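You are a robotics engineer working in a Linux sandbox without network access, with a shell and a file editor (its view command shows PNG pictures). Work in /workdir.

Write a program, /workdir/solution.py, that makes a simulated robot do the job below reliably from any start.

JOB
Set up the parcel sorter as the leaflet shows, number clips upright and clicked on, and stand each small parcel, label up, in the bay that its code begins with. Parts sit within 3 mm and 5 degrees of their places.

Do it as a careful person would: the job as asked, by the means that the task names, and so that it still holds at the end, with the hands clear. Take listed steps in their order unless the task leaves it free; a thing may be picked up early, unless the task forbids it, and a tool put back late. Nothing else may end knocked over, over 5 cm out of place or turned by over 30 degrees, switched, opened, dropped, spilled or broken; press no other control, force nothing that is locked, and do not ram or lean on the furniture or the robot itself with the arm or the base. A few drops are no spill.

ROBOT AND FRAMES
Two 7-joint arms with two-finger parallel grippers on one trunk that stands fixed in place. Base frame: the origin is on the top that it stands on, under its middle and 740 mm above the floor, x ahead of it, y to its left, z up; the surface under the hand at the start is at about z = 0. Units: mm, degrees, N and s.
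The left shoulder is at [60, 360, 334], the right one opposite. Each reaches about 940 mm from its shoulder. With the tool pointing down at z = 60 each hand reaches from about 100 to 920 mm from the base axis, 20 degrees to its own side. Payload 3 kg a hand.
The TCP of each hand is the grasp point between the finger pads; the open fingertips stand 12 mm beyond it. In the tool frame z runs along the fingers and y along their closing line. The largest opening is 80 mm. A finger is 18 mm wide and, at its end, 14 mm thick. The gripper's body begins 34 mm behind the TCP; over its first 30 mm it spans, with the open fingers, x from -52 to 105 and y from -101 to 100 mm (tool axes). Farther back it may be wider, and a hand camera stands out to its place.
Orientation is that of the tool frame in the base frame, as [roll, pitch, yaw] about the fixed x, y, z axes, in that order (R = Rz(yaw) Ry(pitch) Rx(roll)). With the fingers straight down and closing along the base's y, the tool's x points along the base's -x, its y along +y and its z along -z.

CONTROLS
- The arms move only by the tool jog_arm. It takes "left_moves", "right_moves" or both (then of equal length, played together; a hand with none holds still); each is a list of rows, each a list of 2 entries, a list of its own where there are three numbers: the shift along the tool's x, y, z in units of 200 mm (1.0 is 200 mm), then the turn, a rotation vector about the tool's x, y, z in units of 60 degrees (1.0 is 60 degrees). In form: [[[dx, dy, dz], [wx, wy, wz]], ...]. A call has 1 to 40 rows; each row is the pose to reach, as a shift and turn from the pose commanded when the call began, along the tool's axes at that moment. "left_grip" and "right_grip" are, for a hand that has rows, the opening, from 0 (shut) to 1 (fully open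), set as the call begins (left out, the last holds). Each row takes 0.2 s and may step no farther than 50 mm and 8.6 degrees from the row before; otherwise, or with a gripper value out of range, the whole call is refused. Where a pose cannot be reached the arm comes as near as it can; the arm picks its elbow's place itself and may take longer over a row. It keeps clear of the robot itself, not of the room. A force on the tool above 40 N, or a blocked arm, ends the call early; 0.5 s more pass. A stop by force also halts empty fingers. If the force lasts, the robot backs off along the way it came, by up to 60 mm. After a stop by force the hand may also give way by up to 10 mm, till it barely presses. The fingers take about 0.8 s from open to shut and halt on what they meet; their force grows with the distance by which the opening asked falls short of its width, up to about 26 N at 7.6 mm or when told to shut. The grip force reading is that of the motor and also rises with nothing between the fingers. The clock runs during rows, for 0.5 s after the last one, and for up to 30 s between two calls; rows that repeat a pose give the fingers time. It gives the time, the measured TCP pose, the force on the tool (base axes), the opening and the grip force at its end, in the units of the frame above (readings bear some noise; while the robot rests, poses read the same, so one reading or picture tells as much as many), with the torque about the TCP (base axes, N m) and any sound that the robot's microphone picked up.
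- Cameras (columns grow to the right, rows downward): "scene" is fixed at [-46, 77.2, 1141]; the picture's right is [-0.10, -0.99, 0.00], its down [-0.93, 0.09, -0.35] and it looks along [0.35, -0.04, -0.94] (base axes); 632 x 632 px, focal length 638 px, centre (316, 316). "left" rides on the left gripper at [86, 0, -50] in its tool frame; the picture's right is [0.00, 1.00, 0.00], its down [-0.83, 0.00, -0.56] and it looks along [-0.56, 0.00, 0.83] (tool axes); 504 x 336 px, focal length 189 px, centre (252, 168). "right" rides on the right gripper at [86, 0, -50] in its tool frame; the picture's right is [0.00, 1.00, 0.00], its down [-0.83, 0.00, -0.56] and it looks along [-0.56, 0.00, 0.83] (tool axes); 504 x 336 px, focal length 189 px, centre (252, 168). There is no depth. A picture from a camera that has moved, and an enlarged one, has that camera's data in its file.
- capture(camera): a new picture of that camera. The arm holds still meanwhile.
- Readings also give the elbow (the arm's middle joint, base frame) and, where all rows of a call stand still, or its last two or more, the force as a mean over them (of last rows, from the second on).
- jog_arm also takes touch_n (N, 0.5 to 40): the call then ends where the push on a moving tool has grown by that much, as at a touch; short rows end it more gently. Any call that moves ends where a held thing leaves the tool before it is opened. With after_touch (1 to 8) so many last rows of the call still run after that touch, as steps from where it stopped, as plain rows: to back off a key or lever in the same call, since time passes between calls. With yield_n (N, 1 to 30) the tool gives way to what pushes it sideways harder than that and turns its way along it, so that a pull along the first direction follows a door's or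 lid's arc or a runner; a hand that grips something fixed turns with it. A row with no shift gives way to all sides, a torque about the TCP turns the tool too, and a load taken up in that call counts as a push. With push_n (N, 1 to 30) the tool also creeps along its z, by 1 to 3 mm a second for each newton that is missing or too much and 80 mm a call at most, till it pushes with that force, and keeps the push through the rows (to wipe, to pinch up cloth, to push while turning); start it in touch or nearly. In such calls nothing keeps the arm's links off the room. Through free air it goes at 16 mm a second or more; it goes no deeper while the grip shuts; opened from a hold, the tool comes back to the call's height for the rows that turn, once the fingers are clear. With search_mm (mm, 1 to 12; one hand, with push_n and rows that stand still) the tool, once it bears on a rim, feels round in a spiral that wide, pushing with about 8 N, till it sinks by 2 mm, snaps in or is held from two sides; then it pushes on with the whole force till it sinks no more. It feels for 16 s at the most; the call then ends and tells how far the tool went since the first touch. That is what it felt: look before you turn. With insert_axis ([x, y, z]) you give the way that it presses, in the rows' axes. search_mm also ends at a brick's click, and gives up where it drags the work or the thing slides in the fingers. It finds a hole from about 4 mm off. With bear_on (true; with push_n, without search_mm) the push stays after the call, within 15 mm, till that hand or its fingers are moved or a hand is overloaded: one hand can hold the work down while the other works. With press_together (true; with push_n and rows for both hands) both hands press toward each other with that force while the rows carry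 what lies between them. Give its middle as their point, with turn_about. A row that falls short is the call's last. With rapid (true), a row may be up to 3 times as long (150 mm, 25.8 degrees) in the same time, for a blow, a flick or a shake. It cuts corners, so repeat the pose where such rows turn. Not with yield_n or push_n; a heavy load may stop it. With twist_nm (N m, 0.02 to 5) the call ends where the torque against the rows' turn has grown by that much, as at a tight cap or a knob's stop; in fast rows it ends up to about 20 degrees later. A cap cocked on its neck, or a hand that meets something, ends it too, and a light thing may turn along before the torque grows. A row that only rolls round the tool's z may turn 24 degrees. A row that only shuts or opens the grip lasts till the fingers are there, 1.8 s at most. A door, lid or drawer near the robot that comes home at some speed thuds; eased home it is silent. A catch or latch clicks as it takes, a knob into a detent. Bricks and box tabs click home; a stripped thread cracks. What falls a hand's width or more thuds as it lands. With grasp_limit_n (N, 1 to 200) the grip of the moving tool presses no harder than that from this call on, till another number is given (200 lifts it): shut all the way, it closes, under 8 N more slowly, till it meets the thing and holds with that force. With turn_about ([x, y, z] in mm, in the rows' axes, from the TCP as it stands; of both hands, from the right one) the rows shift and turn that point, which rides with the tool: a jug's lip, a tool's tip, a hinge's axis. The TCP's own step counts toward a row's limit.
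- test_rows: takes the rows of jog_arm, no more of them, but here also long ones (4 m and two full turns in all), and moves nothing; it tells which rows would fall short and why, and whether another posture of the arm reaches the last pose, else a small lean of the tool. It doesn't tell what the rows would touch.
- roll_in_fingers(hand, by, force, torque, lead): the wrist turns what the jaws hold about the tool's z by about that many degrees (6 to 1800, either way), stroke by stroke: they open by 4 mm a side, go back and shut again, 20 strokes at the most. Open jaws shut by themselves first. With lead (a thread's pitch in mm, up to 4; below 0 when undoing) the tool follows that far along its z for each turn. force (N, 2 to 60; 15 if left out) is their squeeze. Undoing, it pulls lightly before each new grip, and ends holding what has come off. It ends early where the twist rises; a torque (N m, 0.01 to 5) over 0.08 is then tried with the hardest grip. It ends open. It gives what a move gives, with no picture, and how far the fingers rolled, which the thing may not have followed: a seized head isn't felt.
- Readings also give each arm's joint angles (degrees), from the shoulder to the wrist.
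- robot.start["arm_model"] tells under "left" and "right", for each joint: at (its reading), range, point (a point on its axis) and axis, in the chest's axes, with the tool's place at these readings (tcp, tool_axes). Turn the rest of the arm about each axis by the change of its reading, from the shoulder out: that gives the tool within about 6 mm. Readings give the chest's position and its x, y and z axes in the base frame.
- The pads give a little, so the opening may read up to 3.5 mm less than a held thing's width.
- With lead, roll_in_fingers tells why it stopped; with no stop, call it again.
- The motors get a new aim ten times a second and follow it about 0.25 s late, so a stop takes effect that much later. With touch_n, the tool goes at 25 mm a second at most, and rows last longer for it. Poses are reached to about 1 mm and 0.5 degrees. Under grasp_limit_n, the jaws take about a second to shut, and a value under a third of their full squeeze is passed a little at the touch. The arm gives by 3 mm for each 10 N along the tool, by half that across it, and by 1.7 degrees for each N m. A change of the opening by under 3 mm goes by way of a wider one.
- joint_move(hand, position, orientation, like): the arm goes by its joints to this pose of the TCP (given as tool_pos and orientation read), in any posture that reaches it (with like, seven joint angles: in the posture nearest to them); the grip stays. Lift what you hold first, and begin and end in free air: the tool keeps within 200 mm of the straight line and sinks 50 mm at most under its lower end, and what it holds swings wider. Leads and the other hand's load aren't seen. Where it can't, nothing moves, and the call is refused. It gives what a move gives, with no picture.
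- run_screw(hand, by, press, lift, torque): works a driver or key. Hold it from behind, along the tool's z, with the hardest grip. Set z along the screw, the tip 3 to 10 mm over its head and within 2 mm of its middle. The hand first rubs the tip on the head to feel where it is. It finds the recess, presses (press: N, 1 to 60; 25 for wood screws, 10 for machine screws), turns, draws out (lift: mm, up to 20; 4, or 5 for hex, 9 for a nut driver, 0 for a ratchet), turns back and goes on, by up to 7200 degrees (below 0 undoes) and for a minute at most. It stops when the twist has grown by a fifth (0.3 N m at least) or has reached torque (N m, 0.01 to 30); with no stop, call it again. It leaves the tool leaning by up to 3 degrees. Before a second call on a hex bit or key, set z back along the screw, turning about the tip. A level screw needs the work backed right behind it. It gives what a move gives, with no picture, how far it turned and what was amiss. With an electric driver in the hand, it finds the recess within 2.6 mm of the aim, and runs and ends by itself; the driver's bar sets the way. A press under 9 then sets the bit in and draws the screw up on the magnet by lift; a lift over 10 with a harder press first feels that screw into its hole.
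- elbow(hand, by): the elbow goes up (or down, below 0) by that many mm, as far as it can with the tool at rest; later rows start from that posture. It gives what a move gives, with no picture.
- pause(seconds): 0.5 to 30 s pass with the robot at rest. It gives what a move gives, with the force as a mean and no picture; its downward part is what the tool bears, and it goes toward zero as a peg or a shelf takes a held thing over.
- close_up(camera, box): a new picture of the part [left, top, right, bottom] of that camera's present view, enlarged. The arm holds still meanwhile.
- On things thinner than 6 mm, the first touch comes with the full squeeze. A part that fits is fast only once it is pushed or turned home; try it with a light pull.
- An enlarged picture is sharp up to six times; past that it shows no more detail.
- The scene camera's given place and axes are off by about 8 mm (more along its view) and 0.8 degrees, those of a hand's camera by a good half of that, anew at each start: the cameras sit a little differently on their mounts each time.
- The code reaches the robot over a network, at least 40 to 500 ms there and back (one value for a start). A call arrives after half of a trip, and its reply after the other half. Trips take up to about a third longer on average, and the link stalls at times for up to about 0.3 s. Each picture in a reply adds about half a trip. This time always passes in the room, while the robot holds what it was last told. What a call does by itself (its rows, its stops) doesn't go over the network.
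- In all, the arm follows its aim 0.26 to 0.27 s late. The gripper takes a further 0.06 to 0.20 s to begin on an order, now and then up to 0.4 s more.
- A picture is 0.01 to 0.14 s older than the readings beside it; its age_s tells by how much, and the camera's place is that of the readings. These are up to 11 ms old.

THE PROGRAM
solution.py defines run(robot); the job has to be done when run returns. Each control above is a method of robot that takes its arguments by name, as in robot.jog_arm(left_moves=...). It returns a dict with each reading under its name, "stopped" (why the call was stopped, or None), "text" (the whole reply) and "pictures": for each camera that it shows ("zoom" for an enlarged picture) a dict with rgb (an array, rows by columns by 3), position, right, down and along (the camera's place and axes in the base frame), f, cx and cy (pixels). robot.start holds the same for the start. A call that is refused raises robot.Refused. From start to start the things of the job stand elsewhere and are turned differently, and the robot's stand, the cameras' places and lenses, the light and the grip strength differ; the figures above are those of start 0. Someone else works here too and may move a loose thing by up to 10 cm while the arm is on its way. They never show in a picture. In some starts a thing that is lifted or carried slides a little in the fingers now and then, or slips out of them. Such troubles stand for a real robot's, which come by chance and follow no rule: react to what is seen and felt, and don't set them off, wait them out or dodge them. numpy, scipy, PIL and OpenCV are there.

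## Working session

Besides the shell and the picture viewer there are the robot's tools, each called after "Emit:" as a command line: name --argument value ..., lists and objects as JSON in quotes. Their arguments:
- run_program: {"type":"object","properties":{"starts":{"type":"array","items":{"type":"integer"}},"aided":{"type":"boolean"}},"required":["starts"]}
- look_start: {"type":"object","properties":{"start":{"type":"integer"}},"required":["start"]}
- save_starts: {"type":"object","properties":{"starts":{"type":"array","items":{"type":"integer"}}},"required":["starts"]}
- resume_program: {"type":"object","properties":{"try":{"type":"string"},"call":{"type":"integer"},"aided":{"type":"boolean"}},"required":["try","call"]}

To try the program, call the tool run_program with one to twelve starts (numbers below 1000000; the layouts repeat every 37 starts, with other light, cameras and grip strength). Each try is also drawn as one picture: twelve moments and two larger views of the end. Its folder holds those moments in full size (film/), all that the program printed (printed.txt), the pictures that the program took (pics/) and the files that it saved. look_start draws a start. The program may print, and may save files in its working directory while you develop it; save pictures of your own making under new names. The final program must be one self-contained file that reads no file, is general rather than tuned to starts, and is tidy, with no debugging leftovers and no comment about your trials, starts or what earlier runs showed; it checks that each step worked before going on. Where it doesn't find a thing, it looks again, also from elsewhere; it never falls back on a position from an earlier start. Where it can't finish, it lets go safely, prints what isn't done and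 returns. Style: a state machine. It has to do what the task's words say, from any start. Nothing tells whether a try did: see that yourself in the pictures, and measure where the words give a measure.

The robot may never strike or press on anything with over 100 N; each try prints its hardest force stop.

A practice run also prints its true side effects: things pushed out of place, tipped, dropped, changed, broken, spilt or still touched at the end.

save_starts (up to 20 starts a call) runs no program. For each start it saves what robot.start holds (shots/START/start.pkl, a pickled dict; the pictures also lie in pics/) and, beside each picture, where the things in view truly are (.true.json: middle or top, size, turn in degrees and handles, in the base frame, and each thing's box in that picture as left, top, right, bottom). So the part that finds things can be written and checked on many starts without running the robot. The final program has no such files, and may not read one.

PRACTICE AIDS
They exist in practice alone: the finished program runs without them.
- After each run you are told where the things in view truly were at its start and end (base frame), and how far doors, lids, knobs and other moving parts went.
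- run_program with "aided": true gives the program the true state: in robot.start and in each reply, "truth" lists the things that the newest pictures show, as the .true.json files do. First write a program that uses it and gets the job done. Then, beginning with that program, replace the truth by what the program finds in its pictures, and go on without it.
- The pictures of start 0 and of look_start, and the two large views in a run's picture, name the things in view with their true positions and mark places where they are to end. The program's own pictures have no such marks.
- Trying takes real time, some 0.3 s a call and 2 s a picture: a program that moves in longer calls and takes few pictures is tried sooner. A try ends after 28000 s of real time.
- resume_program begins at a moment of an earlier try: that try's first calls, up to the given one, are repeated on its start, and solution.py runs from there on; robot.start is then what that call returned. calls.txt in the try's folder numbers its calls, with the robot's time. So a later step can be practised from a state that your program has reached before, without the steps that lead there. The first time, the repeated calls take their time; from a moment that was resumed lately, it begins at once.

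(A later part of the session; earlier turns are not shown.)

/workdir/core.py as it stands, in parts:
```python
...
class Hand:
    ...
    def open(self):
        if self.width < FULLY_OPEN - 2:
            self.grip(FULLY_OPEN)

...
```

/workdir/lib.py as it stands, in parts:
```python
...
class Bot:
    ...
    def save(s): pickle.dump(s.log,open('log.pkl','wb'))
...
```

View /workdir/v/ends.png

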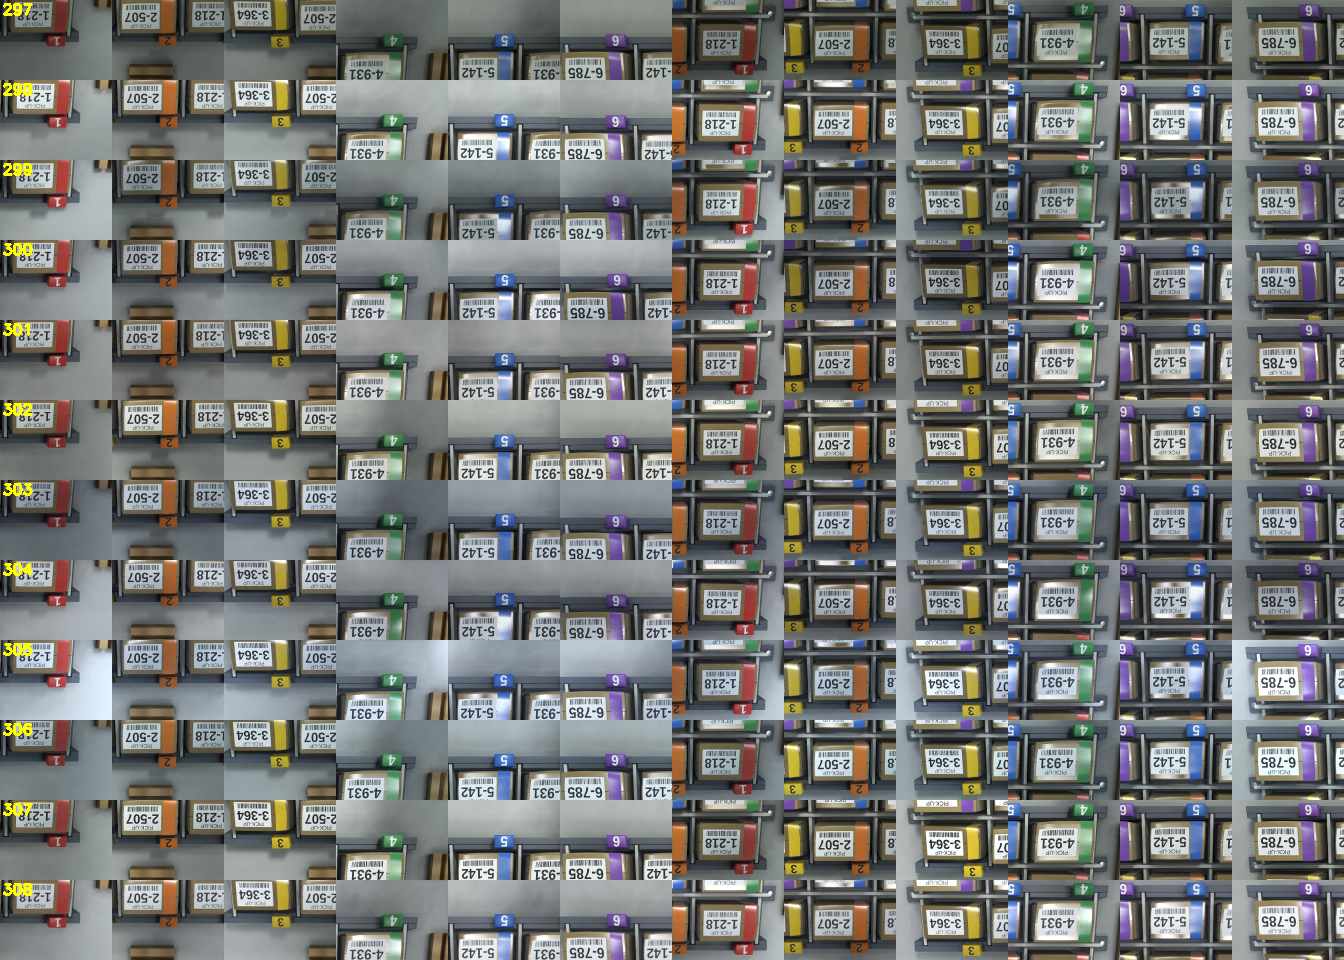

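Emit:
run_program --starts '[309,310,311,312,313,314,315,316,317,319,320,321]'

```text
start 309: the program ran to its end; ended at 1044 s after 739 calls; force stops 0; side effects: none; picture: runs/062_start309/film.png
truly, at the start (base frame, mm): short divider middle [296.0, 202.0, 22.0], turned 0.0 degrees; short divider middle [296.0, 164.0, 22.0], turned 0.0 degrees; short divider middle [296.0, 126.0, 22.0], turned 0.0 degrees; short divider middle [296.0, 88.0, 22.0], turned 0.0 degrees; long divider middle [466.0, -145.0, 22.0], turned -90.0 degrees; small parcel middle [305.0, -584.0, 31.0], turned 117.0 degrees; small parcel middle [430.0, -392.0, 36.0], turned 105.0 degrees; small parcel middle [156.0, -564.0, 28.0], turned -83.0 degrees; small parcel middle [245.0, -419.0, 34.0], turned -97.0 degrees; small parcel middle [409.0, -572.0, 29.0], turned -117.0 degrees; small parcel middle [536.0, -440.0, 38.0], turned -4.0 degrees; number clip middle [476.0, 63.0, 10.0], turned -169.0 degrees; number clip middle [416.0, 142.0, 10.0], turned 104.0 degrees; number clip middle [127.0, 38.0, 10.0], turned 25.0 degrees; number clip middle [415.0, -154.0, 10.0], turned 27.0 degrees; number clip middle [121.0, 92.0, 10.0], turned 99.0 degrees
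truly, at the end (base frame, mm): short divider middle [311.0, -303.0, 24.0], turned 0.0 degrees; short divider middle [311.0, -198.0, 24.0], turned 0.0 degrees; short divider middle [311.0, -93.0, 24.0], turned 0.0 degrees; short divider middle [311.0, 12.0, 24.0], turned 0.0 degrees; long divider middle [311.0, -146.0, 24.0], turned -90.0 degrees; small parcel middle [347.0, -40.0, 37.0], turned -90.0 degrees; small parcel middle [348.0, -145.0, 42.0], turned -90.0 degrees; small parcel middle [345.0, -250.0, 34.0], turned -90.0 degrees; small parcel middle [275.0, -40.0, 40.0], turned -90.0 degrees; small parcel middle [275.0, -146.0, 35.0], turned -90.0 degrees; small parcel middle [276.0, -252.0, 44.0], turned -90.0 degrees; number clip middle [388.0, -12.0, 52.0], turned -90.0 degrees; number clip middle [388.0, -117.0, 52.0], turned -90.0 degrees; number clip middle [388.0, -222.0, 52.0], turned -90.0 degrees; number clip middle [234.0, -12.0, 52.0], turned -90.0 degrees; number clip middle [234.0, -117.0, 52.0], turned -90.0 degrees
Setback: the fingers did not shut on clip 3.
Setback: parcel 4 slipped out of the fingers.

start 310: the program ran to its end; ended at 1226 s after 840 calls; force stops 0; side effects: none; picture: runs/062_start310/film.png
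truly, at the start (base frame, mm): short divider middle [296.0, 452.0, 22.0], turned 0.0 degrees; short divider middle [296.0, 414.0, 22.0], turned 0.0 degrees; short divider middle [296.0, 376.0, 22.0], turned 0.0 degrees; short divider middle [296.0, 338.0, 22.0], turned 0.0 degrees; long divider middle [466.0, 105.0, 22.0], turned -90.0 degrees; small parcel middle [210.0, -389.0, 31.0], turned -145.0 degrees; small parcel middle [143.0, 29.0, 28.0], turned 29.0 degrees; small parcel middle [510.0, -187.0, 34.0], turned 163.0 degrees; small parcel middle [97.0, -235.0, 38.0], turned 153.0 degrees; number clip middle [586.0, 423.0, 10.0], turned 82.0 degrees; number clip middle [520.0, 357.0, 10.0], turned -155.0 degrees; number clip middle [76.0, 156.0, 10.0], turned -97.0 degrees; number clip middle [458.0, 491.0, 10.0], turned 148.0 degrees; number clip middle [414.0, 319.0, 10.0], turned 99.0 degrees; number clip middle [436.0, 546.0, 10.0], turned 48.0 degrees; steel roller middle [371.0, 570.0, 24.0], turned 0.0 degrees
truly, at the end (base frame, mm): short divider middle [311.0, -52.0, 24.0], turned 0.0 degrees; short divider middle [311.0, 53.0, 24.0], turned 0.0 degrees; short divider middle [311.0, 158.0, 24.0], turned 0.0 degrees; short divider middle [311.0, 263.0, 24.0], turned 0.0 degrees; long divider middle [311.0, 106.0, 24.0], turned -90.0 degrees; small parcel middle [348.0, 210.0, 37.0], turned -90.0 degrees; small parcel middle [348.0, 105.0, 42.0], turned -90.0 degrees; small parcel middle [347.0, 1.0, 34.0], turned -90.0 degrees; small parcel middle [276.0, 210.0, 40.0], turned -90.0 degrees; small parcel middle [274.0, 104.0, 35.0], turned -90.0 degrees; small parcel middle [276.0, -1.0, 44.0], turned -90.0 degrees; number clip middle [388.0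, 238.0, 52.0], turned -90.0 degrees; number clip middle [388.0, 133.0, 52.0], turned -89.0 degrees; number clip middle [388.0, 28.0, 52.0], turned -90.0 degrees; number clip middle [234.0, 238.0, 52.0], turned -91.0 degrees; number clip middle [234.0, 133.0, 52.0], turned -90.0 degrees
Setback: parcel 1 slipped out of the fingers.

start 311: the program ran to its end; ended at 919 s after 615 calls; force stops 0; side effects: none; picture: runs/062_start311/film.png
truly, at the start (base frame, mm): short divider middle [296.0, 302.0, 22.0], turned 0.0 degrees; short divider middle [296.0, 264.0, 22.0], turned 0.0 degrees; short divider middle [296.0, 226.0, 22.0], turned 0.0 degrees; short divider middle [296.0, 188.0, 22.0], turned 0.0 degrees; long divider middle [466.0, -45.0, 22.0], turned -90.0 degrees; small parcel middle [237.0, -497.0, 31.0], turned 78.0 degrees; small parcel middle [416.0, -412.0, 36.0], turned 3.0 degrees; small parcel middle [230.0, -303.0, 28.0], turned 62.0 degrees; small parcel middle [578.0, -264.0, 34.0], turned 45.0 degrees; small parcel middle [356.0, -298.0, 29.0], turned -74.0 degrees; small parcel middle [140.0, -155.0, 38.0], turned 50.0 degrees; number clip middle [404.0, 212.0, 10.0], turned 178.0 degrees; number clip middle [379.0, 149.0, 10.0], turned 171.0 degrees; number clip middle [176.0, -17.0, 10.0], turned 114.0 degrees; number clip middle [416.0, 361.0, 10.0], turned 106.0 degrees; number clip middle [587.0, 323.0, 10.0], turned -56.0 degrees
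truly, at the end (base frame, mm): short divider middle [311.0, -203.0, 24.0], turned 0.0 degrees; short divider middle [311.0, -98.0, 24.0], turned 0.0 degrees; short divider middle [311.0, 7.0, 24.0], turned 0.0 degrees; short divider middle [311.0, 112.0, 24.0], turned 0.0 degrees; long divider middle [312.0, -45.0, 24.0], turned -90.0 degrees; small parcel middle [346.0, 60.0, 37.0], turned -90.0 degrees; small parcel middle [347.0, -46.0, 42.0], turned -90.0 degrees; small parcel middle [346.0, -151.0, 34.0], turned -90.0 degrees; small parcel middle [275.0, 59.0, 40.0], turned -90.0 degrees; small parcel middle [274.0, -44.0, 35.0], turned -90.0 degrees; small parcel middle [275.0, -151.0, 44.0], turned -90.0 degrees; number clip middle [388.0, 88.0, 52.0], turned -90.0 degrees; number clip middle [388.0, -17.0, 52.0], turned -90.0 degrees; number clip middle [388.0, -122.0, 52.0], turned -90.0 degrees; number clip middle [234.0, 88.0, 52.0], turned -90.0 degrees; number clip middle [234.0, -17.0, 52.0], turned -90.0 degrees
Setback: parcel 6 slipped out of the fingers.

start 312: the program ran to its end; ended at 1295 s after 815 calls; force stops 0; side effects: none; picture: runs/062_start312/film.png
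truly, at the start (base frame, mm): short divider middle [296.0, 352.0, 22.0], turned 0.0 degrees; short divider middle [296.0, 314.0, 22.0], turned 0.0 degrees; short divider middle [296.0, 276.0, 22.0], turned 0.0 degrees; short divider middle [296.0, 238.0, 22.0], turned 0.0 degrees; long divider middle [466.0, 5.0, 22.0], turned -90.0 degrees; small parcel middle [423.0, -437.0, 31.0], turned -30.0 degrees; small parcel middle [540.0, -376.0, 36.0], turned -149.0 degrees; small parcel middle [137.0, -199.0, 28.0], turned 21.0 degrees; small parcel middle [465.0, -271.0, 34.0], turned 23.0 degrees; small parcel middle [359.0, -266.0, 29.0], turned -107.0 degrees; small parcel middle [216.0, -375.0, 38.0], turned 110.0 degrees; number clip middle [572.0, 411.0, 10.0], turned -174.0 degrees; number clip middle [440.0, 243.0, 10.0], turned 38.0 degrees; number clip middle [178.0, 10.0, 10.0], turned 134.0 degrees; number clip middle [587.0, 310.0, 10.0], turned 59.0 degrees; number clip middle [522.0, 364.0, 10.0], turned -155.0 degrees
truly, at the end (base frame, mm): short divider middle [311.0, -152.0, 24.0], turned 0.0 degrees; short divider middle [311.0, -47.0, 24.0], turned 0.0 degrees; short divider middle [311.0, 58.0, 24.0], turned 0.0 degrees; short divider middle [312.0, 163.0, 24.0], turned 0.0 degrees; long divider middle [312.0, 5.0, 24.0], turned -90.0 degrees; small parcel middle [349.0, 110.0, 37.0], turned -90.0 degrees; small parcel middle [348.0, 4.0, 42.0], turned -90.0 degrees; small parcel middle [346.0, -99.0, 34.0], turned -90.0 degrees; small parcel middle [278.0, 110.0, 40.0], turned -90.0 degrees; small parcel middle [275.0, 5.0, 35.0], turned -90.0 degrees; small parcel middle [276.0, -101.0, 44.0], turned -90.0 degrees; number clip middle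 [388.0, 138.0, 52.0], turned -90.0 degrees; number clip middle [388.0, 33.0, 52.0], turned -90.0 degrees; number clip middle [388.0, -72.0, 52.0], turned -90.0 degrees; number clip middle [234.0, 138.0, 52.0], turned -90.0 degrees; number clip middle [234.0, 33.0, 52.0], turned -90.0 degrees
Setback: short divider 2 slipped out of the fingers.
Setback: parcel 3 slipped out of the fingers.
Setback: parcel 6 slipped out of the fingers.
Setback: parcel 6 slipped out of the fingers.

start 313: the program ran to its end; ended at 1183 s after 808 calls; force stops 0; side effects: none; picture: runs/062_start313/film.png
truly, at the start (base frame, mm): short divider middle [296.0, 502.0, 22.0], turned 0.0 degrees; short divider middle [296.0, 464.0, 22.0], turned 0.0 degrees; short divider middle [296.0, 426.0, 22.0], turned 0.0 degrees; short divider middle [296.0, 388.0, 22.0], turned 0.0 degrees; long divider middle [466.0, 155.0, 22.0], turned -90.0 degrees; small parcel middle [318.0, -245.0, 31.0], turned -156.0 degrees; small parcel middle [185.0, -77.0, 36.0], turned -122.0 degrees; small parcel middle [110.0, 133.0, 28.0], turned -69.0 degrees; small parcel middle [471.0, -118.0, 34.0], turned 56.0 degrees; small parcel middle [204.0, -269.0, 29.0], turned -167.0 degrees; small parcel middle [94.0, -159.0, 38.0], turned -94.0 degrees; number clip middle [452.0, 556.0, 10.0], turned 64.0 degrees; number clip middle [505.0, 554.0, 10.0], turned -22.0 degrees; number clip middle [445.0, 361.0, 10.0], turned -15.0 degrees; number clip middle [413.0, 244.0, 10.0], turned 138.0 degrees; number clip middle [182.0, 265.0, 10.0], turned 74.0 degrees
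truly, at the end (base frame, mm): short divider middle [311.0, -2.0, 24.0], turned 0.0 degrees; short divider middle [311.0, 103.0, 24.0], turned 0.0 degrees; short divider middle [311.0, 208.0, 24.0], turned 0.0 degrees; short divider middle [311.0, 313.0, 24.0], turned 0.0 degrees; long divider middle [311.0, 156.0, 24.0], turned -90.0 degrees; small parcel middle [347.0, 260.0, 37.0], turned -90.0 degrees; small parcel middle [347.0, 155.0, 42.0], turned -90.0 degrees; small parcel middle [346.0, 50.0, 34.0], turned -90.0 degrees; small parcel middle [275.0, 261.0, 40.0], turned -90.0 degrees; small parcel middle [274.0, 154.0, 35.0], turned -90.0 degrees; small parcel middle [275.0, 50.0, 44.0], turned -90.0 degrees; number clip middle [388.0, 288.0, 52.0], turned -90.0 degrees; number clip middle [388.0, 183.0, 52.0], turned -90.0 degrees; number clip middle [388.0, 78.0, 52.0], turned -90.0 degrees; number clip middle [234.0, 288.0, 52.0], turned -90.0 degrees; number clip middle [234.0, 183.0, 52.0], turned -90.0 degrees
Setback: the fingers did not shut on clip 6.

start 314: the program ran to its end; ended at 1362 s after 952 calls; force stops 1, the hardest at 41 N; side effects: none; picture: runs/062_start314/film.png
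truly, at the start (base frame, mm): short divider middle [296.0, 102.0, 22.0], turned 0.0 degrees; short divider middle [296.0, 64.0, 22.0], turned 0.0 degrees; short divider middle [296.0, 26.0, 22.0], turned 0.0 degrees; short divider middle [296.0, -12.0, 22.0], turned 0.0 degrees; long divider middle [466.0, -245.0, 22.0], turned -90.0 degrees; small parcel middle [426.0, -753.0, 31.0], turned 88.0 degrees; small parcel middle [566.0, -643.0, 36.0], turned 16.0 degrees; small parcel middle [521.0, -537.0, 28.0], turned 169.0 degrees; small parcel middle [196.0, -471.0, 34.0], turned -34.0 degrees; small parcel middle [404.0, -529.0, 29.0], turned 157.0 degrees; small parcel middle [208.0, -598.0, 38.0], turned -102.0 degrees; number clip middle [77.0, 62.0, 10.0], turned -175.0 degrees; number clip middle [445.0, 115.0, 10.0], turned 141.0 degrees; number clip middle [453.0, 182.0, 10.0], turned -69.0 degrees; number clip middle [428.0, -157.0, 10.0], turned 174.0 degrees; number clip middle [430.0, -196.0, 10.0], turned 28.0 degrees
truly, at the end (base frame, mm): short divider middle [311.0, -403.0, 24.0], turned 0.0 degrees; short divider middle [311.0, -298.0, 24.0], turned 0.0 degrees; short divider middle [311.0, -193.0, 24.0], turned 0.0 degrees; short divider middle [311.0, -88.0, 24.0], turned 0.0 degrees; long divider middle [311.0, -246.0, 24.0], turned -90.0 degrees; small parcel middle [346.0, -140.0, 37.0], turned -90.0 degrees; small parcel middle [347.0, -244.0, 42.0], turned -90.0 degrees; small parcel middle [346.0, -350.0, 34.0], turned -90.0 degrees; small parcel middle [276.0, -140.0, 40.0], turned -90.0 degrees; small parcel middle [275.0, -246.0, 35.0], turned -90.0 degrees; small parcel middle [276.0, -351.0, 44.0], turned -90.0 degrees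; number clip middle [388.0, -112.0, 52.0], turned -90.0 degrees; number clip middle [388.0, -217.0, 52.0], turned -90.0 degrees; number clip middle [388.0, -322.0, 52.0], turned -90.0 degrees; number clip middle [234.0, -112.0, 52.0], turned -91.0 degrees; number clip middle [234.0, -217.0, 52.0], turned -90.0 degrees
Setback: the fingers did not shut on clip 3.
Setback: the hand met something on its way to clip 4.
Setback: clip 6 does not go into its place.
Setback: the right arm does not move smoothly here.
Setback: there is no clear way for the right arm.

start 315: the program ran to its end; ended at 1100 s after 785 calls; force stops 0; side effects: none; picture: runs/062_start315/film.png
truly, at the start (base frame, mm): short divider middle [296.0, 402.0, 22.0], turned 0.0 degrees; short divider middle [296.0, 364.0, 22.0], turned 0.0 degrees; short divider middle [296.0, 326.0, 22.0], turned 0.0 degrees; short divider middle [296.0, 288.0, 22.0], turned 0.0 degrees; long divider middle [466.0, 55.0, 22.0], turned -90.0 degrees; small parcel middle [368.0, -307.0, 31.0], turned 170.0 degrees; small parcel middle [520.0, -395.0, 36.0], turned 17.0 degrees; small parcel middle [107.0, -155.0, 28.0], turned 175.0 degrees; small parcel middle [385.0, -206.0, 34.0], turned -178.0 degrees; small parcel middle [526.0, -257.0, 29.0], turned 79.0 degrees; number clip middle [430.0, 324.0, 10.0], turned -85.0 degrees; number clip middle [424.0, -29.0, 10.0], turned 84.0 degrees; number clip middle [462.0, 265.0, 10.0], turned -126.0 degrees; number clip middle [488.0, 333.0, 10.0], turned -40.0 degrees; number clip middle [506.0, 409.0, 10.0], turned 44.0 degrees; steel roller middle [371.0, 520.0, 24.0], turned 0.0 degrees
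truly, at the end (base frame, mm): short divider middle [310.0, -103.0, 24.0], turned 180.0 degrees; short divider middle [311.0, 2.0, 24.0], turned 0.0 degrees; short divider middle [311.0, 107.0, 24.0], turned 0.0 degrees; short divider middle [311.0, 212.0, 24.0], turned 0.0 degrees; long divider middle [311.0, 54.0, 24.0], turned -90.0 degrees; small parcel middle [346.0, 160.0, 37.0], turned -90.0 degrees; small parcel middle [347.0, 55.0, 42.0], turned -90.0 degrees; small parcel middle [346.0, -49.0, 34.0], turned -90.0 degrees; small parcel middle [275.0, 160.0, 40.0], turned -90.0 degrees; small parcel middle [274.0, 55.0, 35.0], turned -90.0 degrees; small parcel middle [275.0, -50.0, 44.0], turned -90.0 degrees; number clip middle [388.0, 188.0, 52.0], turned -90.0 degrees; number clip middle [388.0, 83.0, 52.0], turned -90.0 degrees; number clip middle [388.0, -22.0, 52.0], turned -90.0 degrees; number clip middle [234.0, 188.0, 52.0], turned -90.0 degrees; number clip middle [234.0, 83.0, 52.0], turned -90.0 degrees
Setback: the fingers did not shut on clip 3.

start 316: the program ran to its end; ended at 1080 s after 781 calls; force stops 0; side effects: none; picture: runs/062_start316/film.png
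truly, at the start (base frame, mm): short divider middle [296.0, 102.0, 22.0], turned 0.0 degrees; short divider middle [296.0, 64.0, 22.0], turned 0.0 degrees; short divider middle [296.0, 26.0, 22.0], turned 0.0 degrees; short divider middle [296.0, -12.0, 22.0], turned 0.0 degrees; long divider middle [466.0, -245.0, 22.0], turned -90.0 degrees; small parcel middle [378.0, -682.0, 31.0], turned -105.0 degrees; small parcel middle [530.0, -687.0, 36.0], turned -132.0 degrees; small parcel middle [189.0, -499.0, 28.0], turned -88.0 degrees; small parcel middle [528.0, -529.0, 34.0], turned -137.0 degrees; small parcel middle [340.0, -505.0, 29.0], turned -50.0 degrees; small parcel middle [189.0, -686.0, 38.0], turned 51.0 degrees; number clip middle [405.0, 3.0, 10.0], turned 174.0 degrees; number clip middle [438.0, 106.0, 10.0], turned -44.0 degrees; number clip middle [571.0, 145.0, 10.0], turned -158.0 degrees; number clip middle [445.0, -38.0, 10.0], turned 173.0 degrees; number clip middle [418.0, -189.0, 10.0], turned -1.0 degrees
truly, at the end (base frame, mm): short divider middle [311.0, -403.0, 24.0], turned 0.0 degrees; short divider middle [312.0, -298.0, 24.0], turned 0.0 degrees; short divider middle [311.0, -193.0, 24.0], turned 0.0 degrees; short divider middle [311.0, -88.0, 24.0], turned 0.0 degrees; long divider middle [312.0, -246.0, 24.0], turned -90.0 degrees; small parcel middle [346.0, -139.0, 37.0], turned -90.0 degrees; small parcel middle [347.0, -245.0, 42.0], turned -90.0 degrees; small parcel middle [347.0, -350.0, 34.0], turned -90.0 degrees; small parcel middle [275.0, -140.0, 40.0], turned -90.0 degrees; small parcel middle [274.0, -245.0, 35.0], turned -90.0 degrees; small parcel middle [274.0, -350.0, 44.0], turned -90.0 degrees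; number clip middle [388.0, -112.0, 52.0], turned -90.0 degrees; number clip middle [388.0, -217.0, 52.0], turned -89.0 degrees; number clip middle [388.0, -322.0, 52.0], turned -90.0 degrees; number clip middle [234.0, -112.0, 52.0], turned -90.0 degrees; number clip middle [234.0, -217.0, 52.0], turned -90.0 degrees
Setback: the fingers did not shut on clip 3.
Setback: parcel 5 does not sit as it should.

start 317: the program ran to its end; ended at 5370 s after 2809 calls; force stops 1, the hardest at 40 N; side effects: none; picture: runs/062_start317/film.png
truly, at the start (base frame, mm): short divider middle [296.0, -98.0, 22.0], turned 0.0 degrees; short divider middle [296.0, -136.0, 22.0], turned 0.0 degrees; short divider middle [296.0, -174.0, 22.0], turned 0.0 degrees; short divider middle [296.0, -212.0, 22.0], turned 0.0 degrees; long divider middle [466.0, -445.0, 22.0], turned -90.0 degrees; small parcel middle [348.0, -865.0, 31.0], turned -44.0 degrees; small parcel middle [558.0, -818.0, 36.0], turned -9.0 degrees; small parcel middle [254.0, -694.0, 28.0], turned -8.0 degrees; small parcel middle [528.0, -691.0, 34.0], turned -171.0 degrees; small parcel middle [60.0, -619.0, 29.0], turned 166.0 degrees; small parcel middle [186.0, -965.0, 38.0], turned -21.0 degrees; number clip middle [431.0, -239.0, 10.0], turned 125.0 degrees; number clip middle [440.0, -83.0, 10.0], turned 74.0 degrees; number clip middle [435.0, -184.0, 10.0], turned -117.0 degrees; number clip middle [509.0, -206.0, 10.0], turned 76.0 degrees; number clip middle [429.0, -347.0, 10.0], turned -66.0 degrees
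truly, at the end (base frame, mm): short divider middle [310.0, -602.0, 24.0], turned -180.0 degrees; short divider middle [310.0, -497.0, 24.0], turned 0.0 degrees; short divider middle [310.0, -392.0, 24.0], turned 0.0 degrees; short divider middle [310.0, -287.0, 24.0], turned 0.0 degrees; long divider middle [310.0, -444.0, 24.0], turned -90.0 degrees; small parcel middle [522.0, 1.0, 31.0], turned -46.0 degrees; small parcel middle [353.0, -447.0, 52.0], turned -89.0 degrees; small parcel middle [346.0, -550.0, 34.0], turned -90.0 degrees; small parcel middle [276.0, -340.0, 40.0], turned -90.0 degrees; small parcel middle [243.0, -781.0, 29.0], turned 89.0 degrees; small parcel middle [276.0, -552.0, 44.0], turned -90.0 degrees; number clip middle [388.0, -312.0, 52.0], turned -90.0 degrees; number clip middle [571.0, -776.0, 10.0], turned 138.0 degrees; number clip middle [388.0, -522.0, 52.0], turned -90.0 degrees; number clip middle [234.0, -312.0, 52.0], turned -90.0 degrees; number clip middle [234.0, -417.0, 52.0], turned -90.0 degrees
Setback: parcel 5 does not sit as it should.
Setback: parcel 5 slipped out of the fingers.
Setback: parcel 5 does not sit as it should.
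Setback: the right arm did not get where it was sent.
Setback: there is no clear way for the right arm.
Setback: there is no clear way for the right arm.
Setback: there is no clear way for the right arm.
Setback: there is no clear way for the right arm.
Setback: there is no clear way for the right arm.
Setback: there is no way to move clip 2.
Setback: there is no way to move clip 2.
Setback: there is no way to move clip 2.
Setback: there is no way to move parcel 1.
Setback: there is no way to move parcel 2.
Setback: there is no way to move parcel 1.
Setback: there is no way to move parcel 2.
Setback: there is no way to move parcel 1.
Setback: there is no way to move parcel 2.
Not done: clip 2.
Not done: parcel 1.
Not done: parcel 2.
Not done: parcel 5.

start 319: the program ran to its end; ended at 934 s after 672 calls; force stops 0; side effects: none; picture: runs/062_start319/film.png
truly, at the start (base frame, mm): short divider middle [296.0, 402.0, 22.0], turned 0.0 degrees; short divider middle [296.0, 364.0, 22.0], turned 0.0 degrees; short divider middle [296.0, 326.0, 22.0], turned 0.0 degrees; short divider middle [296.0, 288.0, 22.0], turned 0.0 degrees; long divider middle [466.0, 55.0, 22.0], turned -90.0 degrees; small parcel middle [384.0, -248.0, 31.0], turned 81.0 degrees; small parcel middle [147.0, -20.0, 28.0], turned 164.0 degrees; small parcel middle [521.0, -243.0, 34.0], turned 112.0 degrees; small parcel middle [222.0, -157.0, 29.0], turned 145.0 degrees; small parcel middle [196.0, -290.0, 38.0], turned -68.0 degrees; number clip middle [403.0, 367.0, 10.0], turned -84.0 degrees; number clip middle [464.0, 367.0, 10.0], turned 84.0 degrees; number clip middle [457.0, 295.0, 10.0], turned -130.0 degrees; number clip middle [434.0, 453.0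, 10.0], turned 143.0 degrees; number clip middle [498.0, 433.0, 10.0], turned -56.0 degrees; number clip middle [538.0, 363.0, 10.0], turned -16.0 degrees
truly, at the end (base frame, mm): short divider middle [311.0, -103.0, 24.0], turned 0.0 degrees; short divider middle [311.0, 3.0, 24.0], turned 0.0 degrees; short divider middle [311.0, 107.0, 24.0], turned 0.0 degrees; short divider middle [311.0, 213.0, 24.0], turned 0.0 degrees; long divider middle [311.0, 54.0, 24.0], turned -90.0 degrees; small parcel middle [348.0, 160.0, 37.0], turned -90.0 degrees; small parcel middle [348.0, 55.0, 42.0], turned -90.0 degrees; small parcel middle [346.0, -50.0, 34.0], turned -90.0 degrees; small parcel middle [276.0, 160.0, 40.0], turned -90.0 degrees; small parcel middle [275.0, 55.0, 35.0], turned -90.0 degrees; small parcel middle [275.0, -51.0, 44.0], turned -90.0 degrees; number clip middle [388.0, 188.0, 52.0], turned -90.0 degrees; number clip middle [388.0, 83.0, 52.0], turned -90.0 degrees; number clip middle [388.0, -22.0, 52.0], turned -90.0 degrees; number clip middle [234.0, 188.0, 52.0], turned -90.0 degrees; number clip middle [234.0, 83.0, 52.0], turned -90.0 degrees
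Setback: the fingers did not shut on clip 2.

start 320: the program ran to its end; ended at 912 s after 578 calls; force stops 0; side effects: none; picture: runs/062_start320/film.png
truly, at the start (base frame, mm): short divider middle [296.0, 302.0, 22.0], turned 0.0 degrees; short divider middle [296.0, 264.0, 22.0], turned 0.0 degrees; short divider middle [296.0, 226.0, 22.0], turned 0.0 degrees; short divider middle [296.0, 188.0, 22.0], turned 0.0 degrees; long divider middle [466.0, -45.0, 22.0], turned -90.0 degrees; small parcel middle [447.0, -295.0, 31.0], turned -2.0 degrees; small parcel middle [212.0, -289.0, 28.0], turned 92.0 degrees; small parcel middle [543.0, -449.0, 34.0], turned -35.0 degrees; small parcel middle [92.0, -196.0, 29.0], turned -41.0 degrees; small parcel middle [226.0, -449.0, 38.0], turned 103.0 degrees; number clip middle [436.0, 116.0, 10.0], turned -103.0 degrees; number clip middle [460.0, 170.0, 10.0], turned -56.0 degrees; number clip middle [606.0, 250.0, 10.0], turned -120.0 degrees; number clip middle [410.0, 175.0, 10.0], turned -150.0 degrees; number clip middle [424.0, 306.0, 10.0], turned -153.0 degrees; number clip middle [513.0, 226.0, 10.0], turned -36.0 degrees
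truly, at the end (base frame, mm): short divider middle [311.0, -202.0, 24.0], turned 0.0 degrees; short divider middle [311.0, -97.0, 24.0], turned 0.0 degrees; short divider middle [311.0, 8.0, 24.0], turned 0.0 degrees; short divider middle [311.0, 113.0, 24.0], turned 0.0 degrees; long divider middle [311.0, -44.0, 24.0], turned -90.0 degrees; small parcel middle [347.0, 60.0, 37.0], turned -90.0 degrees; small parcel middle [348.0, -44.0, 42.0], turned -90.0 degrees; small parcel middle [346.0, -149.0, 34.0], turned -90.0 degrees; small parcel middle [275.0, 60.0, 40.0], turned -90.0 degrees; small parcel middle [274.0, -45.0, 35.0], turned -90.0 degrees; small parcel middle [275.0, -150.0, 44.0], turned -90.0 degrees; number clip middle [388.0, 88.0, 52.0], turned -90.0 degrees; number clip middle [388.0, -17.0, 52.0], turned -90.0 degrees; number clip middle [388.0, -122.0, 52.0], turned -90.0 degrees; number clip middle [234.0, 88.0, 52.0], turned -90.0 degrees; number clip middle [234.0, -17.0, 52.0], turned -90.0 degrees

start 321: the program ran to its end; ended at 1110 s after 723 calls; force stops 0; side effects: none; picture: runs/062_start321/film.png
truly, at the start (base frame, mm): short divider middle [296.0, 2.0, 22.0], turned 0.0 degrees; short divider middle [296.0, -36.0, 22.0], turned 0.0 degrees; short divider middle [296.0, -74.0, 22.0], turned 0.0 degrees; short divider middle [296.0, -112.0, 22.0], turned 0.0 degrees; long divider middle [466.0, -345.0, 22.0], turned -90.0 degrees; small parcel middle [265.0, -688.0, 31.0], turned 95.0 degrees; small parcel middle [72.0, -736.0, 36.0], turned -57.0 degrees; small parcel middle [109.0, -538.0, 28.0], turned -77.0 degrees; small parcel middle [582.0, -580.0, 34.0], turned -63.0 degrees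; small parcel middle [367.0, -607.0, 29.0], turned 66.0 degrees; small parcel middle [422.0, -754.0, 38.0], turned 58.0 degrees; number clip middle [162.0, -183.0, 10.0], turned -166.0 degrees; number clip middle [486.0, 16.0, 10.0], turned -170.0 degrees; number clip middle [417.0, -254.0, 10.0], turned -79.0 degrees; number clip middle [431.0, -352.0, 10.0], turned 84.0 degrees; number clip middle [411.0, -109.0, 10.0], turned 10.0 degrees
truly, at the end (base frame, mm): short divider middle [311.0, -502.0, 24.0], turned 0.0 degrees; short divider middle [311.0, -397.0, 24.0], turned 0.0 degrees; short divider middle [311.0, -292.0, 24.0], turned 0.0 degrees; short divider middle [311.0, -187.0, 24.0], turned 0.0 degrees; long divider middle [311.0, -345.0, 24.0], turned -90.0 degrees; small parcel middle [347.0, -240.0, 37.0], turned -90.0 degrees; small parcel middle [348.0, -345.0, 42.0], turned -90.0 degrees; small parcel middle [347.0, -450.0, 34.0], turned -90.0 degrees; small parcel middle [275.0, -239.0, 40.0], turned -90.0 degrees; small parcel middle [275.0, -344.0, 35.0], turned -90.0 degrees; small parcel middle [275.0, -450.0, 44.0], turned -90.0 degrees; number clip middle [388.0, -212.0, 52.0], turned -90.0 degrees; number clip middle [388.0, -317.0, 52.0], turned -90.0 degrees; number clip middle [388.0, -422.0, 52.0], turned -90.0 degrees; number clip middle [234.0, -212.0, 52.0], turned -90.0 degrees; number clip middle [234.0, -317.0, 52.0], turned -90.0 degrees
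```

Emit:
run_program --starts '[323]'

```text
start 323: the program ran to its end; ended at 950 s after 649 calls; force stops 0; side effects: none; picture: runs/063_start323/film.png
truly, at the start (base frame, mm): short divider middle [296.0, 302.0, 22.0], turned 0.0 degrees; short divider middle [296.0, 264.0, 22.0], turned 0.0 degrees; short divider middle [296.0, 226.0, 22.0], turned 0.0 degrees; short divider middle [296.0, 188.0, 22.0], turned 0.0 degrees; long divider middle [466.0, -45.0, 22.0], turned -90.0 degrees; small parcel middle [431.0, -461.0, 31.0], turned -42.0 degrees; small parcel middle [573.0, -452.0, 36.0], turned 141.0 degrees; small parcel middle [52.0, -172.0, 28.0], turned -25.0 degrees; small parcel middle [530.0, -348.0, 34.0], turned -12.0 degrees; small parcel middle [325.0, -344.0, 29.0], turned 53.0 degrees; small parcel middle [208.0, -427.0, 38.0], turned 160.0 degrees; number clip middle [513.0, 217.0, 10.0], turned -30.0 degrees; number clip middle [178.0, 118.0, 10.0], turned -149.0 degrees; number clip middle [440.0, 283.0, 10.0], turned -128.0 degrees; number clip middle [179.0, 48.0, 10.0], turned -61.0 degrees; number clip middle [433.0, 138.0, 10.0], turned 39.0 degrees
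truly, at the end (base frame, mm): short divider middle [311.0, -203.0, 24.0], turned 0.0 degrees; short divider middle [311.0, -98.0, 24.0], turned 0.0 degrees; short divider middle [311.0, 7.0, 24.0], turned 0.0 degrees; short divider middle [311.0, 112.0, 24.0], turned 0.0 degrees; long divider middle [311.0, -45.0, 24.0], turned -90.0 degrees; small parcel middle [347.0, 60.0, 37.0], turned -90.0 degrees; small parcel middle [347.0, -45.0, 42.0], turned -90.0 degrees; small parcel middle [347.0, -150.0, 34.0], turned -90.0 degrees; small parcel middle [276.0, 59.0, 40.0], turned -90.0 degrees; small parcel middle [275.0, -45.0, 35.0], turned -90.0 degrees; small parcel middle [275.0, -152.0, 44.0], turned -90.0 degrees; number clip middle [388.0, 88.0, 52.0], turned -90.0 degrees; number clip middle [388.0, -17.0, 52.0], turned -89.0 degrees; number clip middle [388.0, -122.0, 52.0], turned -89.0 degrees; number clip middle [234.0, 88.0, 52.0], turned -90.0 degrees; number clip middle [234.0, -17.0, 52.0], turned -90.0 degrees
```

View /workdir/runs/062_start317/film.png

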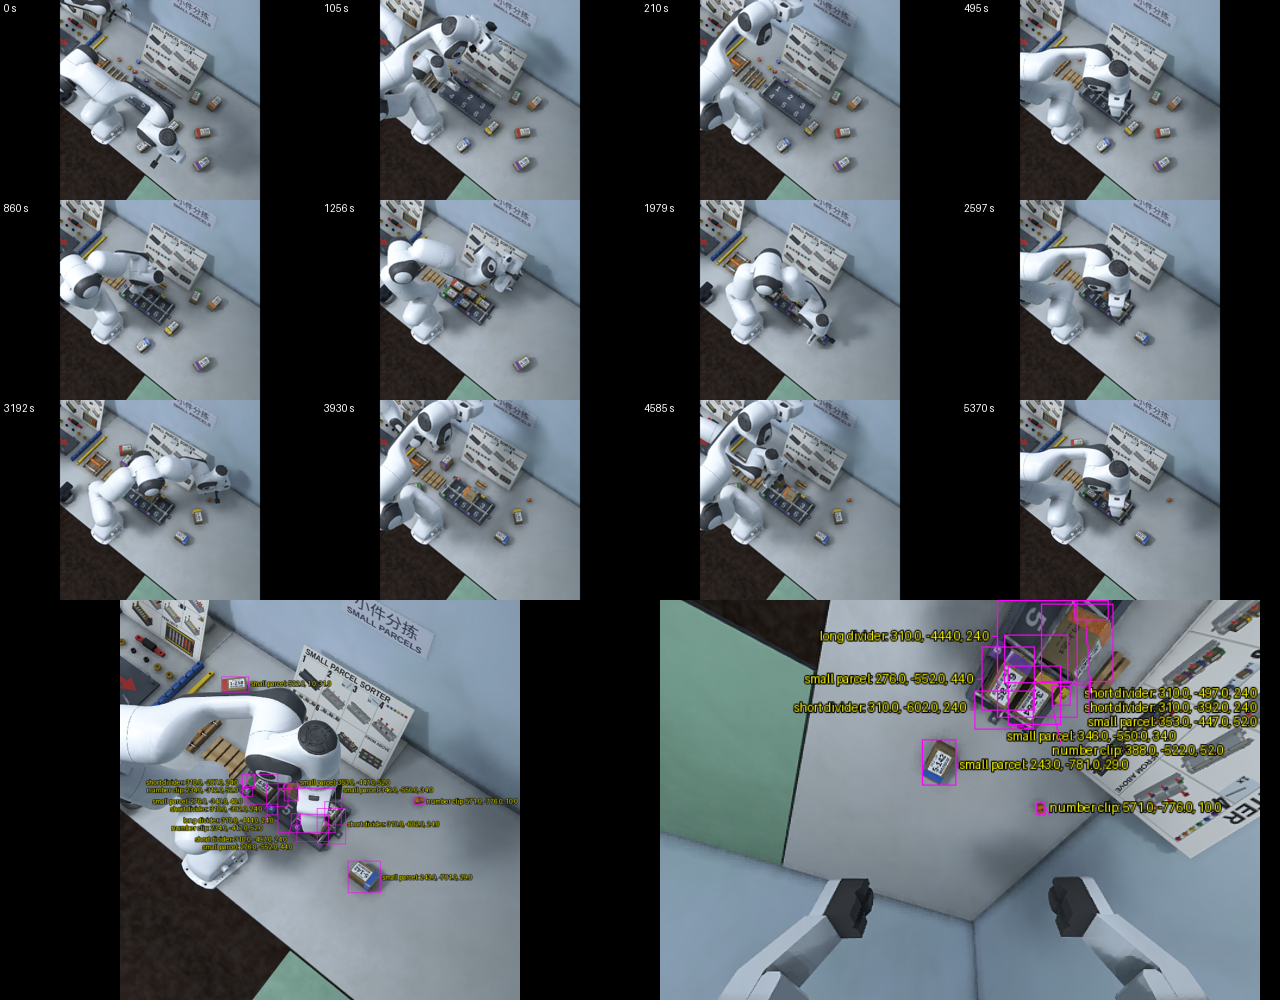

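```bash
cd /workdir && cp solution.py good_060.py && ls src && wc -l src/* && ls runs/062_start317 && head -c 1500 runs/062_start317/calls.txt && grep -n -i -E "stop|thud|left the|blocked" runs/062_start317/calls.txt | head -40; ls runs/062_start317/pics/*scene.png | tr '\n' ' '
```

```text
a_geometry.py
b_kit.py
c_arm.py
d_hand.py
e_planner.py
e_transfer.py
f_edges.py
g_looks.py
h_mover.py
i_eyes.py
j_skills.py
k_job.py
   102 src/a_geometry.py
   157 src/b_kit.py
   135 src/c_arm.py
   190 src/d_hand.py
   163 src/e_planner.py
   521 src/e_transfer.py
   152 src/f_edges.py
   247 src/g_looks.py
    60 src/h_mover.py
   271 src/i_eyes.py
   240 src/j_skills.py
   191 src/k_job.py
  2429 total
calls.txt
film
film.png
pics
printed.txt
solution.py
1 1.1 s jog_arm
2 2.3 s jog_arm
3 5.6 s joint_move
4 8.8 s joint_move
5 11.6 s joint_move
6 14.4 s joint_move
7 14.7 s capture
8 19.3 s joint_move
9 19.6 s capture
10 20.1 s close_up
11 24.4 s joint_move
12 24.8 s close_up
13 27.8 s joint_move
14 28.2 s close_up
15 32.6 s joint_move
16 32.9 s close_up
17 37.3 s joint_move
18 39.1 s joint_move
19 42.0 s joint_move
20 44.8 s joint_move
21 47.7 s joint_move
22 48.0 s capture
23 48.5 s close_up
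24 51.7 s joint_move
25 54.5 s joint_move
26 57.3 s joint_move
27 59.0 s joint_move
28 62.0 s joint_move
29 65.5 s joint_move
30 68.1 s joint_move
31 70.1 s joint_move
32 72.0 s joint_move
33 72.3 s close_up
34 79.3 s joint_move
35 79.7 s close_up
36 83.0 s joint_move
37 86.2 s joint_move
38 87.8 s joint_move
39 90.7 s joint_move
40 94.0 s joint_move
41 95.8 s joint_move
42 98.4 s joint_move
43 99.6 s joint_move
44 99.9 s close_up
45 102.2 s joint_move
46 104.0 s joint_move
47 110.7 s joint_move
48 112.5 s joint_move
49 115.8 s joint_move
50 117.8 s joint_move
51 118.2 s capture
52 121.3 s joint_move
53 121.6 s close_up
54 122.1 s capture
55 122.6 s close_up
56 123.2 s close_up
57 123.7 s close_up
58 124.2 s close_up
59 124.8 s close_up
60 125.5 s close_up
61 126.0 s close_up
62 126.5 s close_up
63 129.0 s joint_move
64 129.3 s close_up
65 129.9 s capture
66 130.4 s close_up
67 131.0 s close_up
68 131.6 s close_up
69 132.2 s close_up
70 132.8 s close_up
71 136.7 s joint_move
72 137.0 s capture
73 137.5 s close_up
74 141.2 s joint_move
75 1runs/062_start317/pics/000_scene.png 
```

```bash
cd /workdir && awk '$2>1080 && $2<2700 && ($4=="close_up"||$4=="capture"){printf "%s:%d ", $1,$2}' runs/062_start317/calls.txt; echo; python - <<'E'
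import glob,os,re
from PIL import Image,ImageDraw
t={}
for l in open('runs/062_start317/calls.txt'):
    p=l.split(); t[int(p[0])]=float(p[1])
fs=sorted(glob.glob('runs/062_start317/pics/*.png'),key=lambda f:int(os.path.basename(f).split('_')[0]))
print(len(fs),fs[-1])
sel=[f for f in fs if 1120<t.get(int(os.path.basename(f).split('_')[0]),0)<2300]
print(len(sel))
sel=sel[:96]
W=140
im=Image.new('RGB',(W*12,W*((len(sel)+11)//12)))
d=ImageDraw.Draw(im)
for i,f in enumerate(sel):
    a=Image.open(f).convert('RGB'); a.thumbnail((W,W)); im.paste(a,(i%12*W,i//12*W))
    n=int(os.path.basename(f).split('_')[0]); d.text((i%12*W+2,i//12*W+2),f"{n} {t.get(n,0):.0f}",fill=(255,255,0))
im.save('v/m317.png')
E
cat src/k_job.py
```

```text
599:1109 604:1119 607:1125 618:1143 620:1176 625:1186 632:1199 650:1222 656:1266 661:1274 670:1292 672:1294 673:1295 675:1299 680:1313 686:1333 687:1333 689:1335 690:1336 692:1346 697:1354 703:1364 709:1374 719:1388 722:1419 727:1429 730:1438 741:1456 743:1488 748:1498 753:1507 768:1529 773:1574 778:1582 784:1593 797:1614 800:1619 805:1629 808:1636 819:1654 823:1694 828:1701 834:1714 848:1736 850:1768 855:1778 858:1796 870:1817 872:1851 877:1860 880:1880 892:1901 894:1935 899:1944 902:1965 914:1986 916:2020 921:2030 924:2050 936:2071 938:2105 943:2115 946:2136 958:2157 960:2160 961:2160 962:2161 963:2161 964:2162 965:2162 966:2163 967:2163 968:2164 969:2164 970:2165 972:2168 973:2169 975:2173 976:2174 978:2177 980:2179 981:2179 983:2183 984:2184 989:2196 990:2197 995:2209 996:2210 998:2212 999:2212 1001:2223 1002:2224 1004:2228 1005:2229 1010:2242 1011:2242 1016:2256 1017:2256 1019:2258 1020:2259 1022:2269 1024:2273 1026:2276 1030:2286 1031:2286 1033:2293 1035:2299 1037:2302 1039:2308 1041:2316 1045:2326 1046:2326 1048:2330 1049:2331 1055:2346 1061:2363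 1062:2363 1064:2367 1065:2368 1067:2378 1069:2380 1070:2381 1072:2385 1073:2386 1078:2398 1079:2399 1084:2413 1085:2413 1087:2415 1088:2416 1094:2448 1099:2458 1120:2500 1131:2518 1134:2525 1139:2535 1152:2569 1164:2589 1168:2601 1173:2611 1178:2619 1192:2641 1194:2647 1199:2657 1202:2662 1213:2680 1215:2690 
501 runs/062_start317/pics/2895_zoom.png
66
# ---------------------------------------------------------------------------- the job

PATIENCE = 8  # setbacks with one part before it is given up


class Job:
    """The state machine. Each state is a method that returns the next state."""

    def __init__(self, robot):
        readings = dict(robot.start)
        self.hands = [Hand(robot, name, readings) for name in ("left", "right")]
        self.world = World()
        navigator = Navigator(self.world, self.hands)
        self.planner, self.mover = Planner(navigator), Mover(navigator)
        self.eyes = Eyes(self.mover)
        self.skills = Skills(self.eyes)
        self.part, self.transfer = None, None
        self.false_starts, self.inspections = 0, 0

    def run(self):
        state = self.raise_hands
        while state:
            try:
                state = state()
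            except Setback as setback:
                print(f"Setback: {setback}.")
                state = self.after_slip if isinstance(setback, Slip) else self.after_setback(state)
        for part in self.world.parts:
            if not part.done:
                print(f"Not done: {part}.")

    def after_setback(self, state):
        if state == self.finish:
            return None
        if self.part is None:
            self.false_starts += 1
            return self.raise_hands if self.false_starts < 3 else self.finish
        self.part.setbacks += 1
        if state in (self.take, self.push, self.hand_over, self.put):
            stance = self.transfer.put if state == self.put else self.transfer.pick
            self.transfer.part.failures.append((stance.hand, stance.tool))
            return self.recover
        return {self.recover: self.give_way, self.give_way: self.look_again}.get(state, self.choose)

    def raise_hands(self):
        for hand in self.hands:
            hand.jog(raised(hand.aim, max(1, 380 - hand.aim[Z, 3])), step=45)
        return self.find_tray

    def find_tray(self):
        self.eyes.find_tray()
        return self.calibrate

    def calibrate(self):
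        for hand in sorted(self.hands, key=lambda hand: hand.parked is not None):
            self.eyes.photograph_tray(hand)
        self.eyes.calibrate()
        return self.survey

    def survey(self):
        self.eyes.find_leaflet()
        self.eyes.survey()
        self.world.surveyed = True
        return self.choose

    def choose(self):
        """Picks the next part of the leaflet's first unfinished step."""
        self.heed_pops()
        to_do = [part for part in self.world.parts if not part.done and part.setbacks < PATIENCE]
        if not to_do:
            return self.inspect
        self.part = next((part for part in to_do if part.pose is None), None)
        if self.part:
            return self.find_part
        step = sorted((part for part in to_do if part.step == to_do[0].step),
                      key=lambda part: (part.is_divider and not part.upright, part.setbacks // 3))
        self.part = next((part for part in step if not self.planner.shut_in(part, step)), step[0])
        return self.plan

    def heed_pops(self):
        """A clip that was heard to come loose has to be put on again."""
        for hand, clip in itertools.product(self.hands, self.world.parts):
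            if clip.kind == "clip" and clip.done and any(difference(clip.pose, at)[0] < 90 for at in hand.pops):
                print(f"Setback: {clip} may have come loose.")
                clip.done = False
        for hand in self.hands:
            hand.pops.clear()

    def find_part(self):
        (self.eyes.find_divider if self.part.is_divider else self.eyes.find_again)(self.part)
        if self.part.pose is None:
            self.part.setbacks += 3
            raise Setback(f"{self.part} is not to be seen")
        return self.choose

    def plan(self):
        shut_in = self.planner.shut_in(self.part, [part for part in self.world.parts if not part.done])
        place = self.part.places(self.world.tray)[0]
        self.transfer = (shut_in and self.planner.clear_away(shut_in[0], place)) or self.planner.plan(self.part)
        self.part.transfers += 1
        if self.transfer is None or self.part.transfers > 3 * PATIENCE:
            self.part.setbacks += 2
            raise Setback(f"there is no way to move {self.part}")
        return self.take if self.transfer.grasp else self.push

    def push(self):
        part = self.transfer.part
        self.skills.push(self.transfer)
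        if part.is_divider:  # it may have swung round or dropped flat
            part.forget(part.pose)
            return self.look_again
        return self.check

    def take(self):
        self.skills.take(self.transfer)
        return self.hand_over if self.transfer.onward else self.put

    def hand_over(self):
        giver, onward = self.transfer.pick.hand, self.transfer.onward
        self.skills.hand_over(self.transfer)
        self.transfer = replace(onward, pick=onward.put)  # there is no way back
        self.mover.park(giver, onward.put.park)
        onward.part.pose = onward.goal
        return self.put

    def put(self):
        self.skills.put(self.transfer.put, self.transfer.goal, self.transfer.final)
        return self.check

    def check(self):
        """Looks at the part that was just left, and at the leaflet if that was eased back."""
        transfer, part, hand = self.transfer, self.transfer.part, self.transfer.pick.hand
        hand.open()
        if not self.eyes.confirm(hand, part):
            self.eyes.measure([part])
        part.done = transfer.final and part.fits(self.world.tray)
        if transfer.give:
            self.eyes.find_leaflet()
        if transfer.final and not part.done:
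            raise Setback(f"{part} does not sit as it should")
        return self.choose

    def recover(self):
        """Takes a part that is still held back to where it came from, or draws the empty hand up."""
        transfer, part, hand = self.transfer, self.transfer.part, self.transfer.pick.hand
        if hand.part:
            self.skills.put(transfer.pick, part.pose, final=False)
            if part.is_divider:
                part.forget(part.pose)
        else:
            if hand.width > 2:
                hand.grip(max(hand.width, transfer.pick.opening), hold=2)
            hand.jog(raised(hand.aim, max(1, transfer.pick.hover[Z, 3] - hand.aim[Z, 3])), step=12)
        return self.look_again

    def after_slip(self):
        hand = self.transfer.pick.hand
        hand.jog(raised(hand.aim, max(1, 130 - hand.aim[Z, 3])), step=12)
        return self.look_again

    def give_way(self):
        hand = self.transfer.pick.hand
        if hand.part:
            self.skills.set_down(hand)
        return self.look_again

    def look_again(self):
        self.transfer.pick.hand.open()
        part = self.transfer.part
        self.eyes.recheck(part.last_place if part.pose is None else part.pose[:3, 3])
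        return self.choose

    def inspect(self):
        """Measures all clips and parcels in the tray once more; any that is amiss is done again."""
        self.inspections += 1
        fitted = [part for part in self.world.parts if part.done and not part.is_divider]
        if self.inspections > 3:
            return self.finish
        self.eyes.measure(fitted)
        for part in fitted:
            part.done = part.fits(self.world.tray)
        return self.finish if all(part.done for part in fitted) else self.choose

    def finish(self):
        for hand in self.hands:
            self.mover.park(hand, PARKS[0])
        return None


def run(robot):
    Job(robot).run()
```

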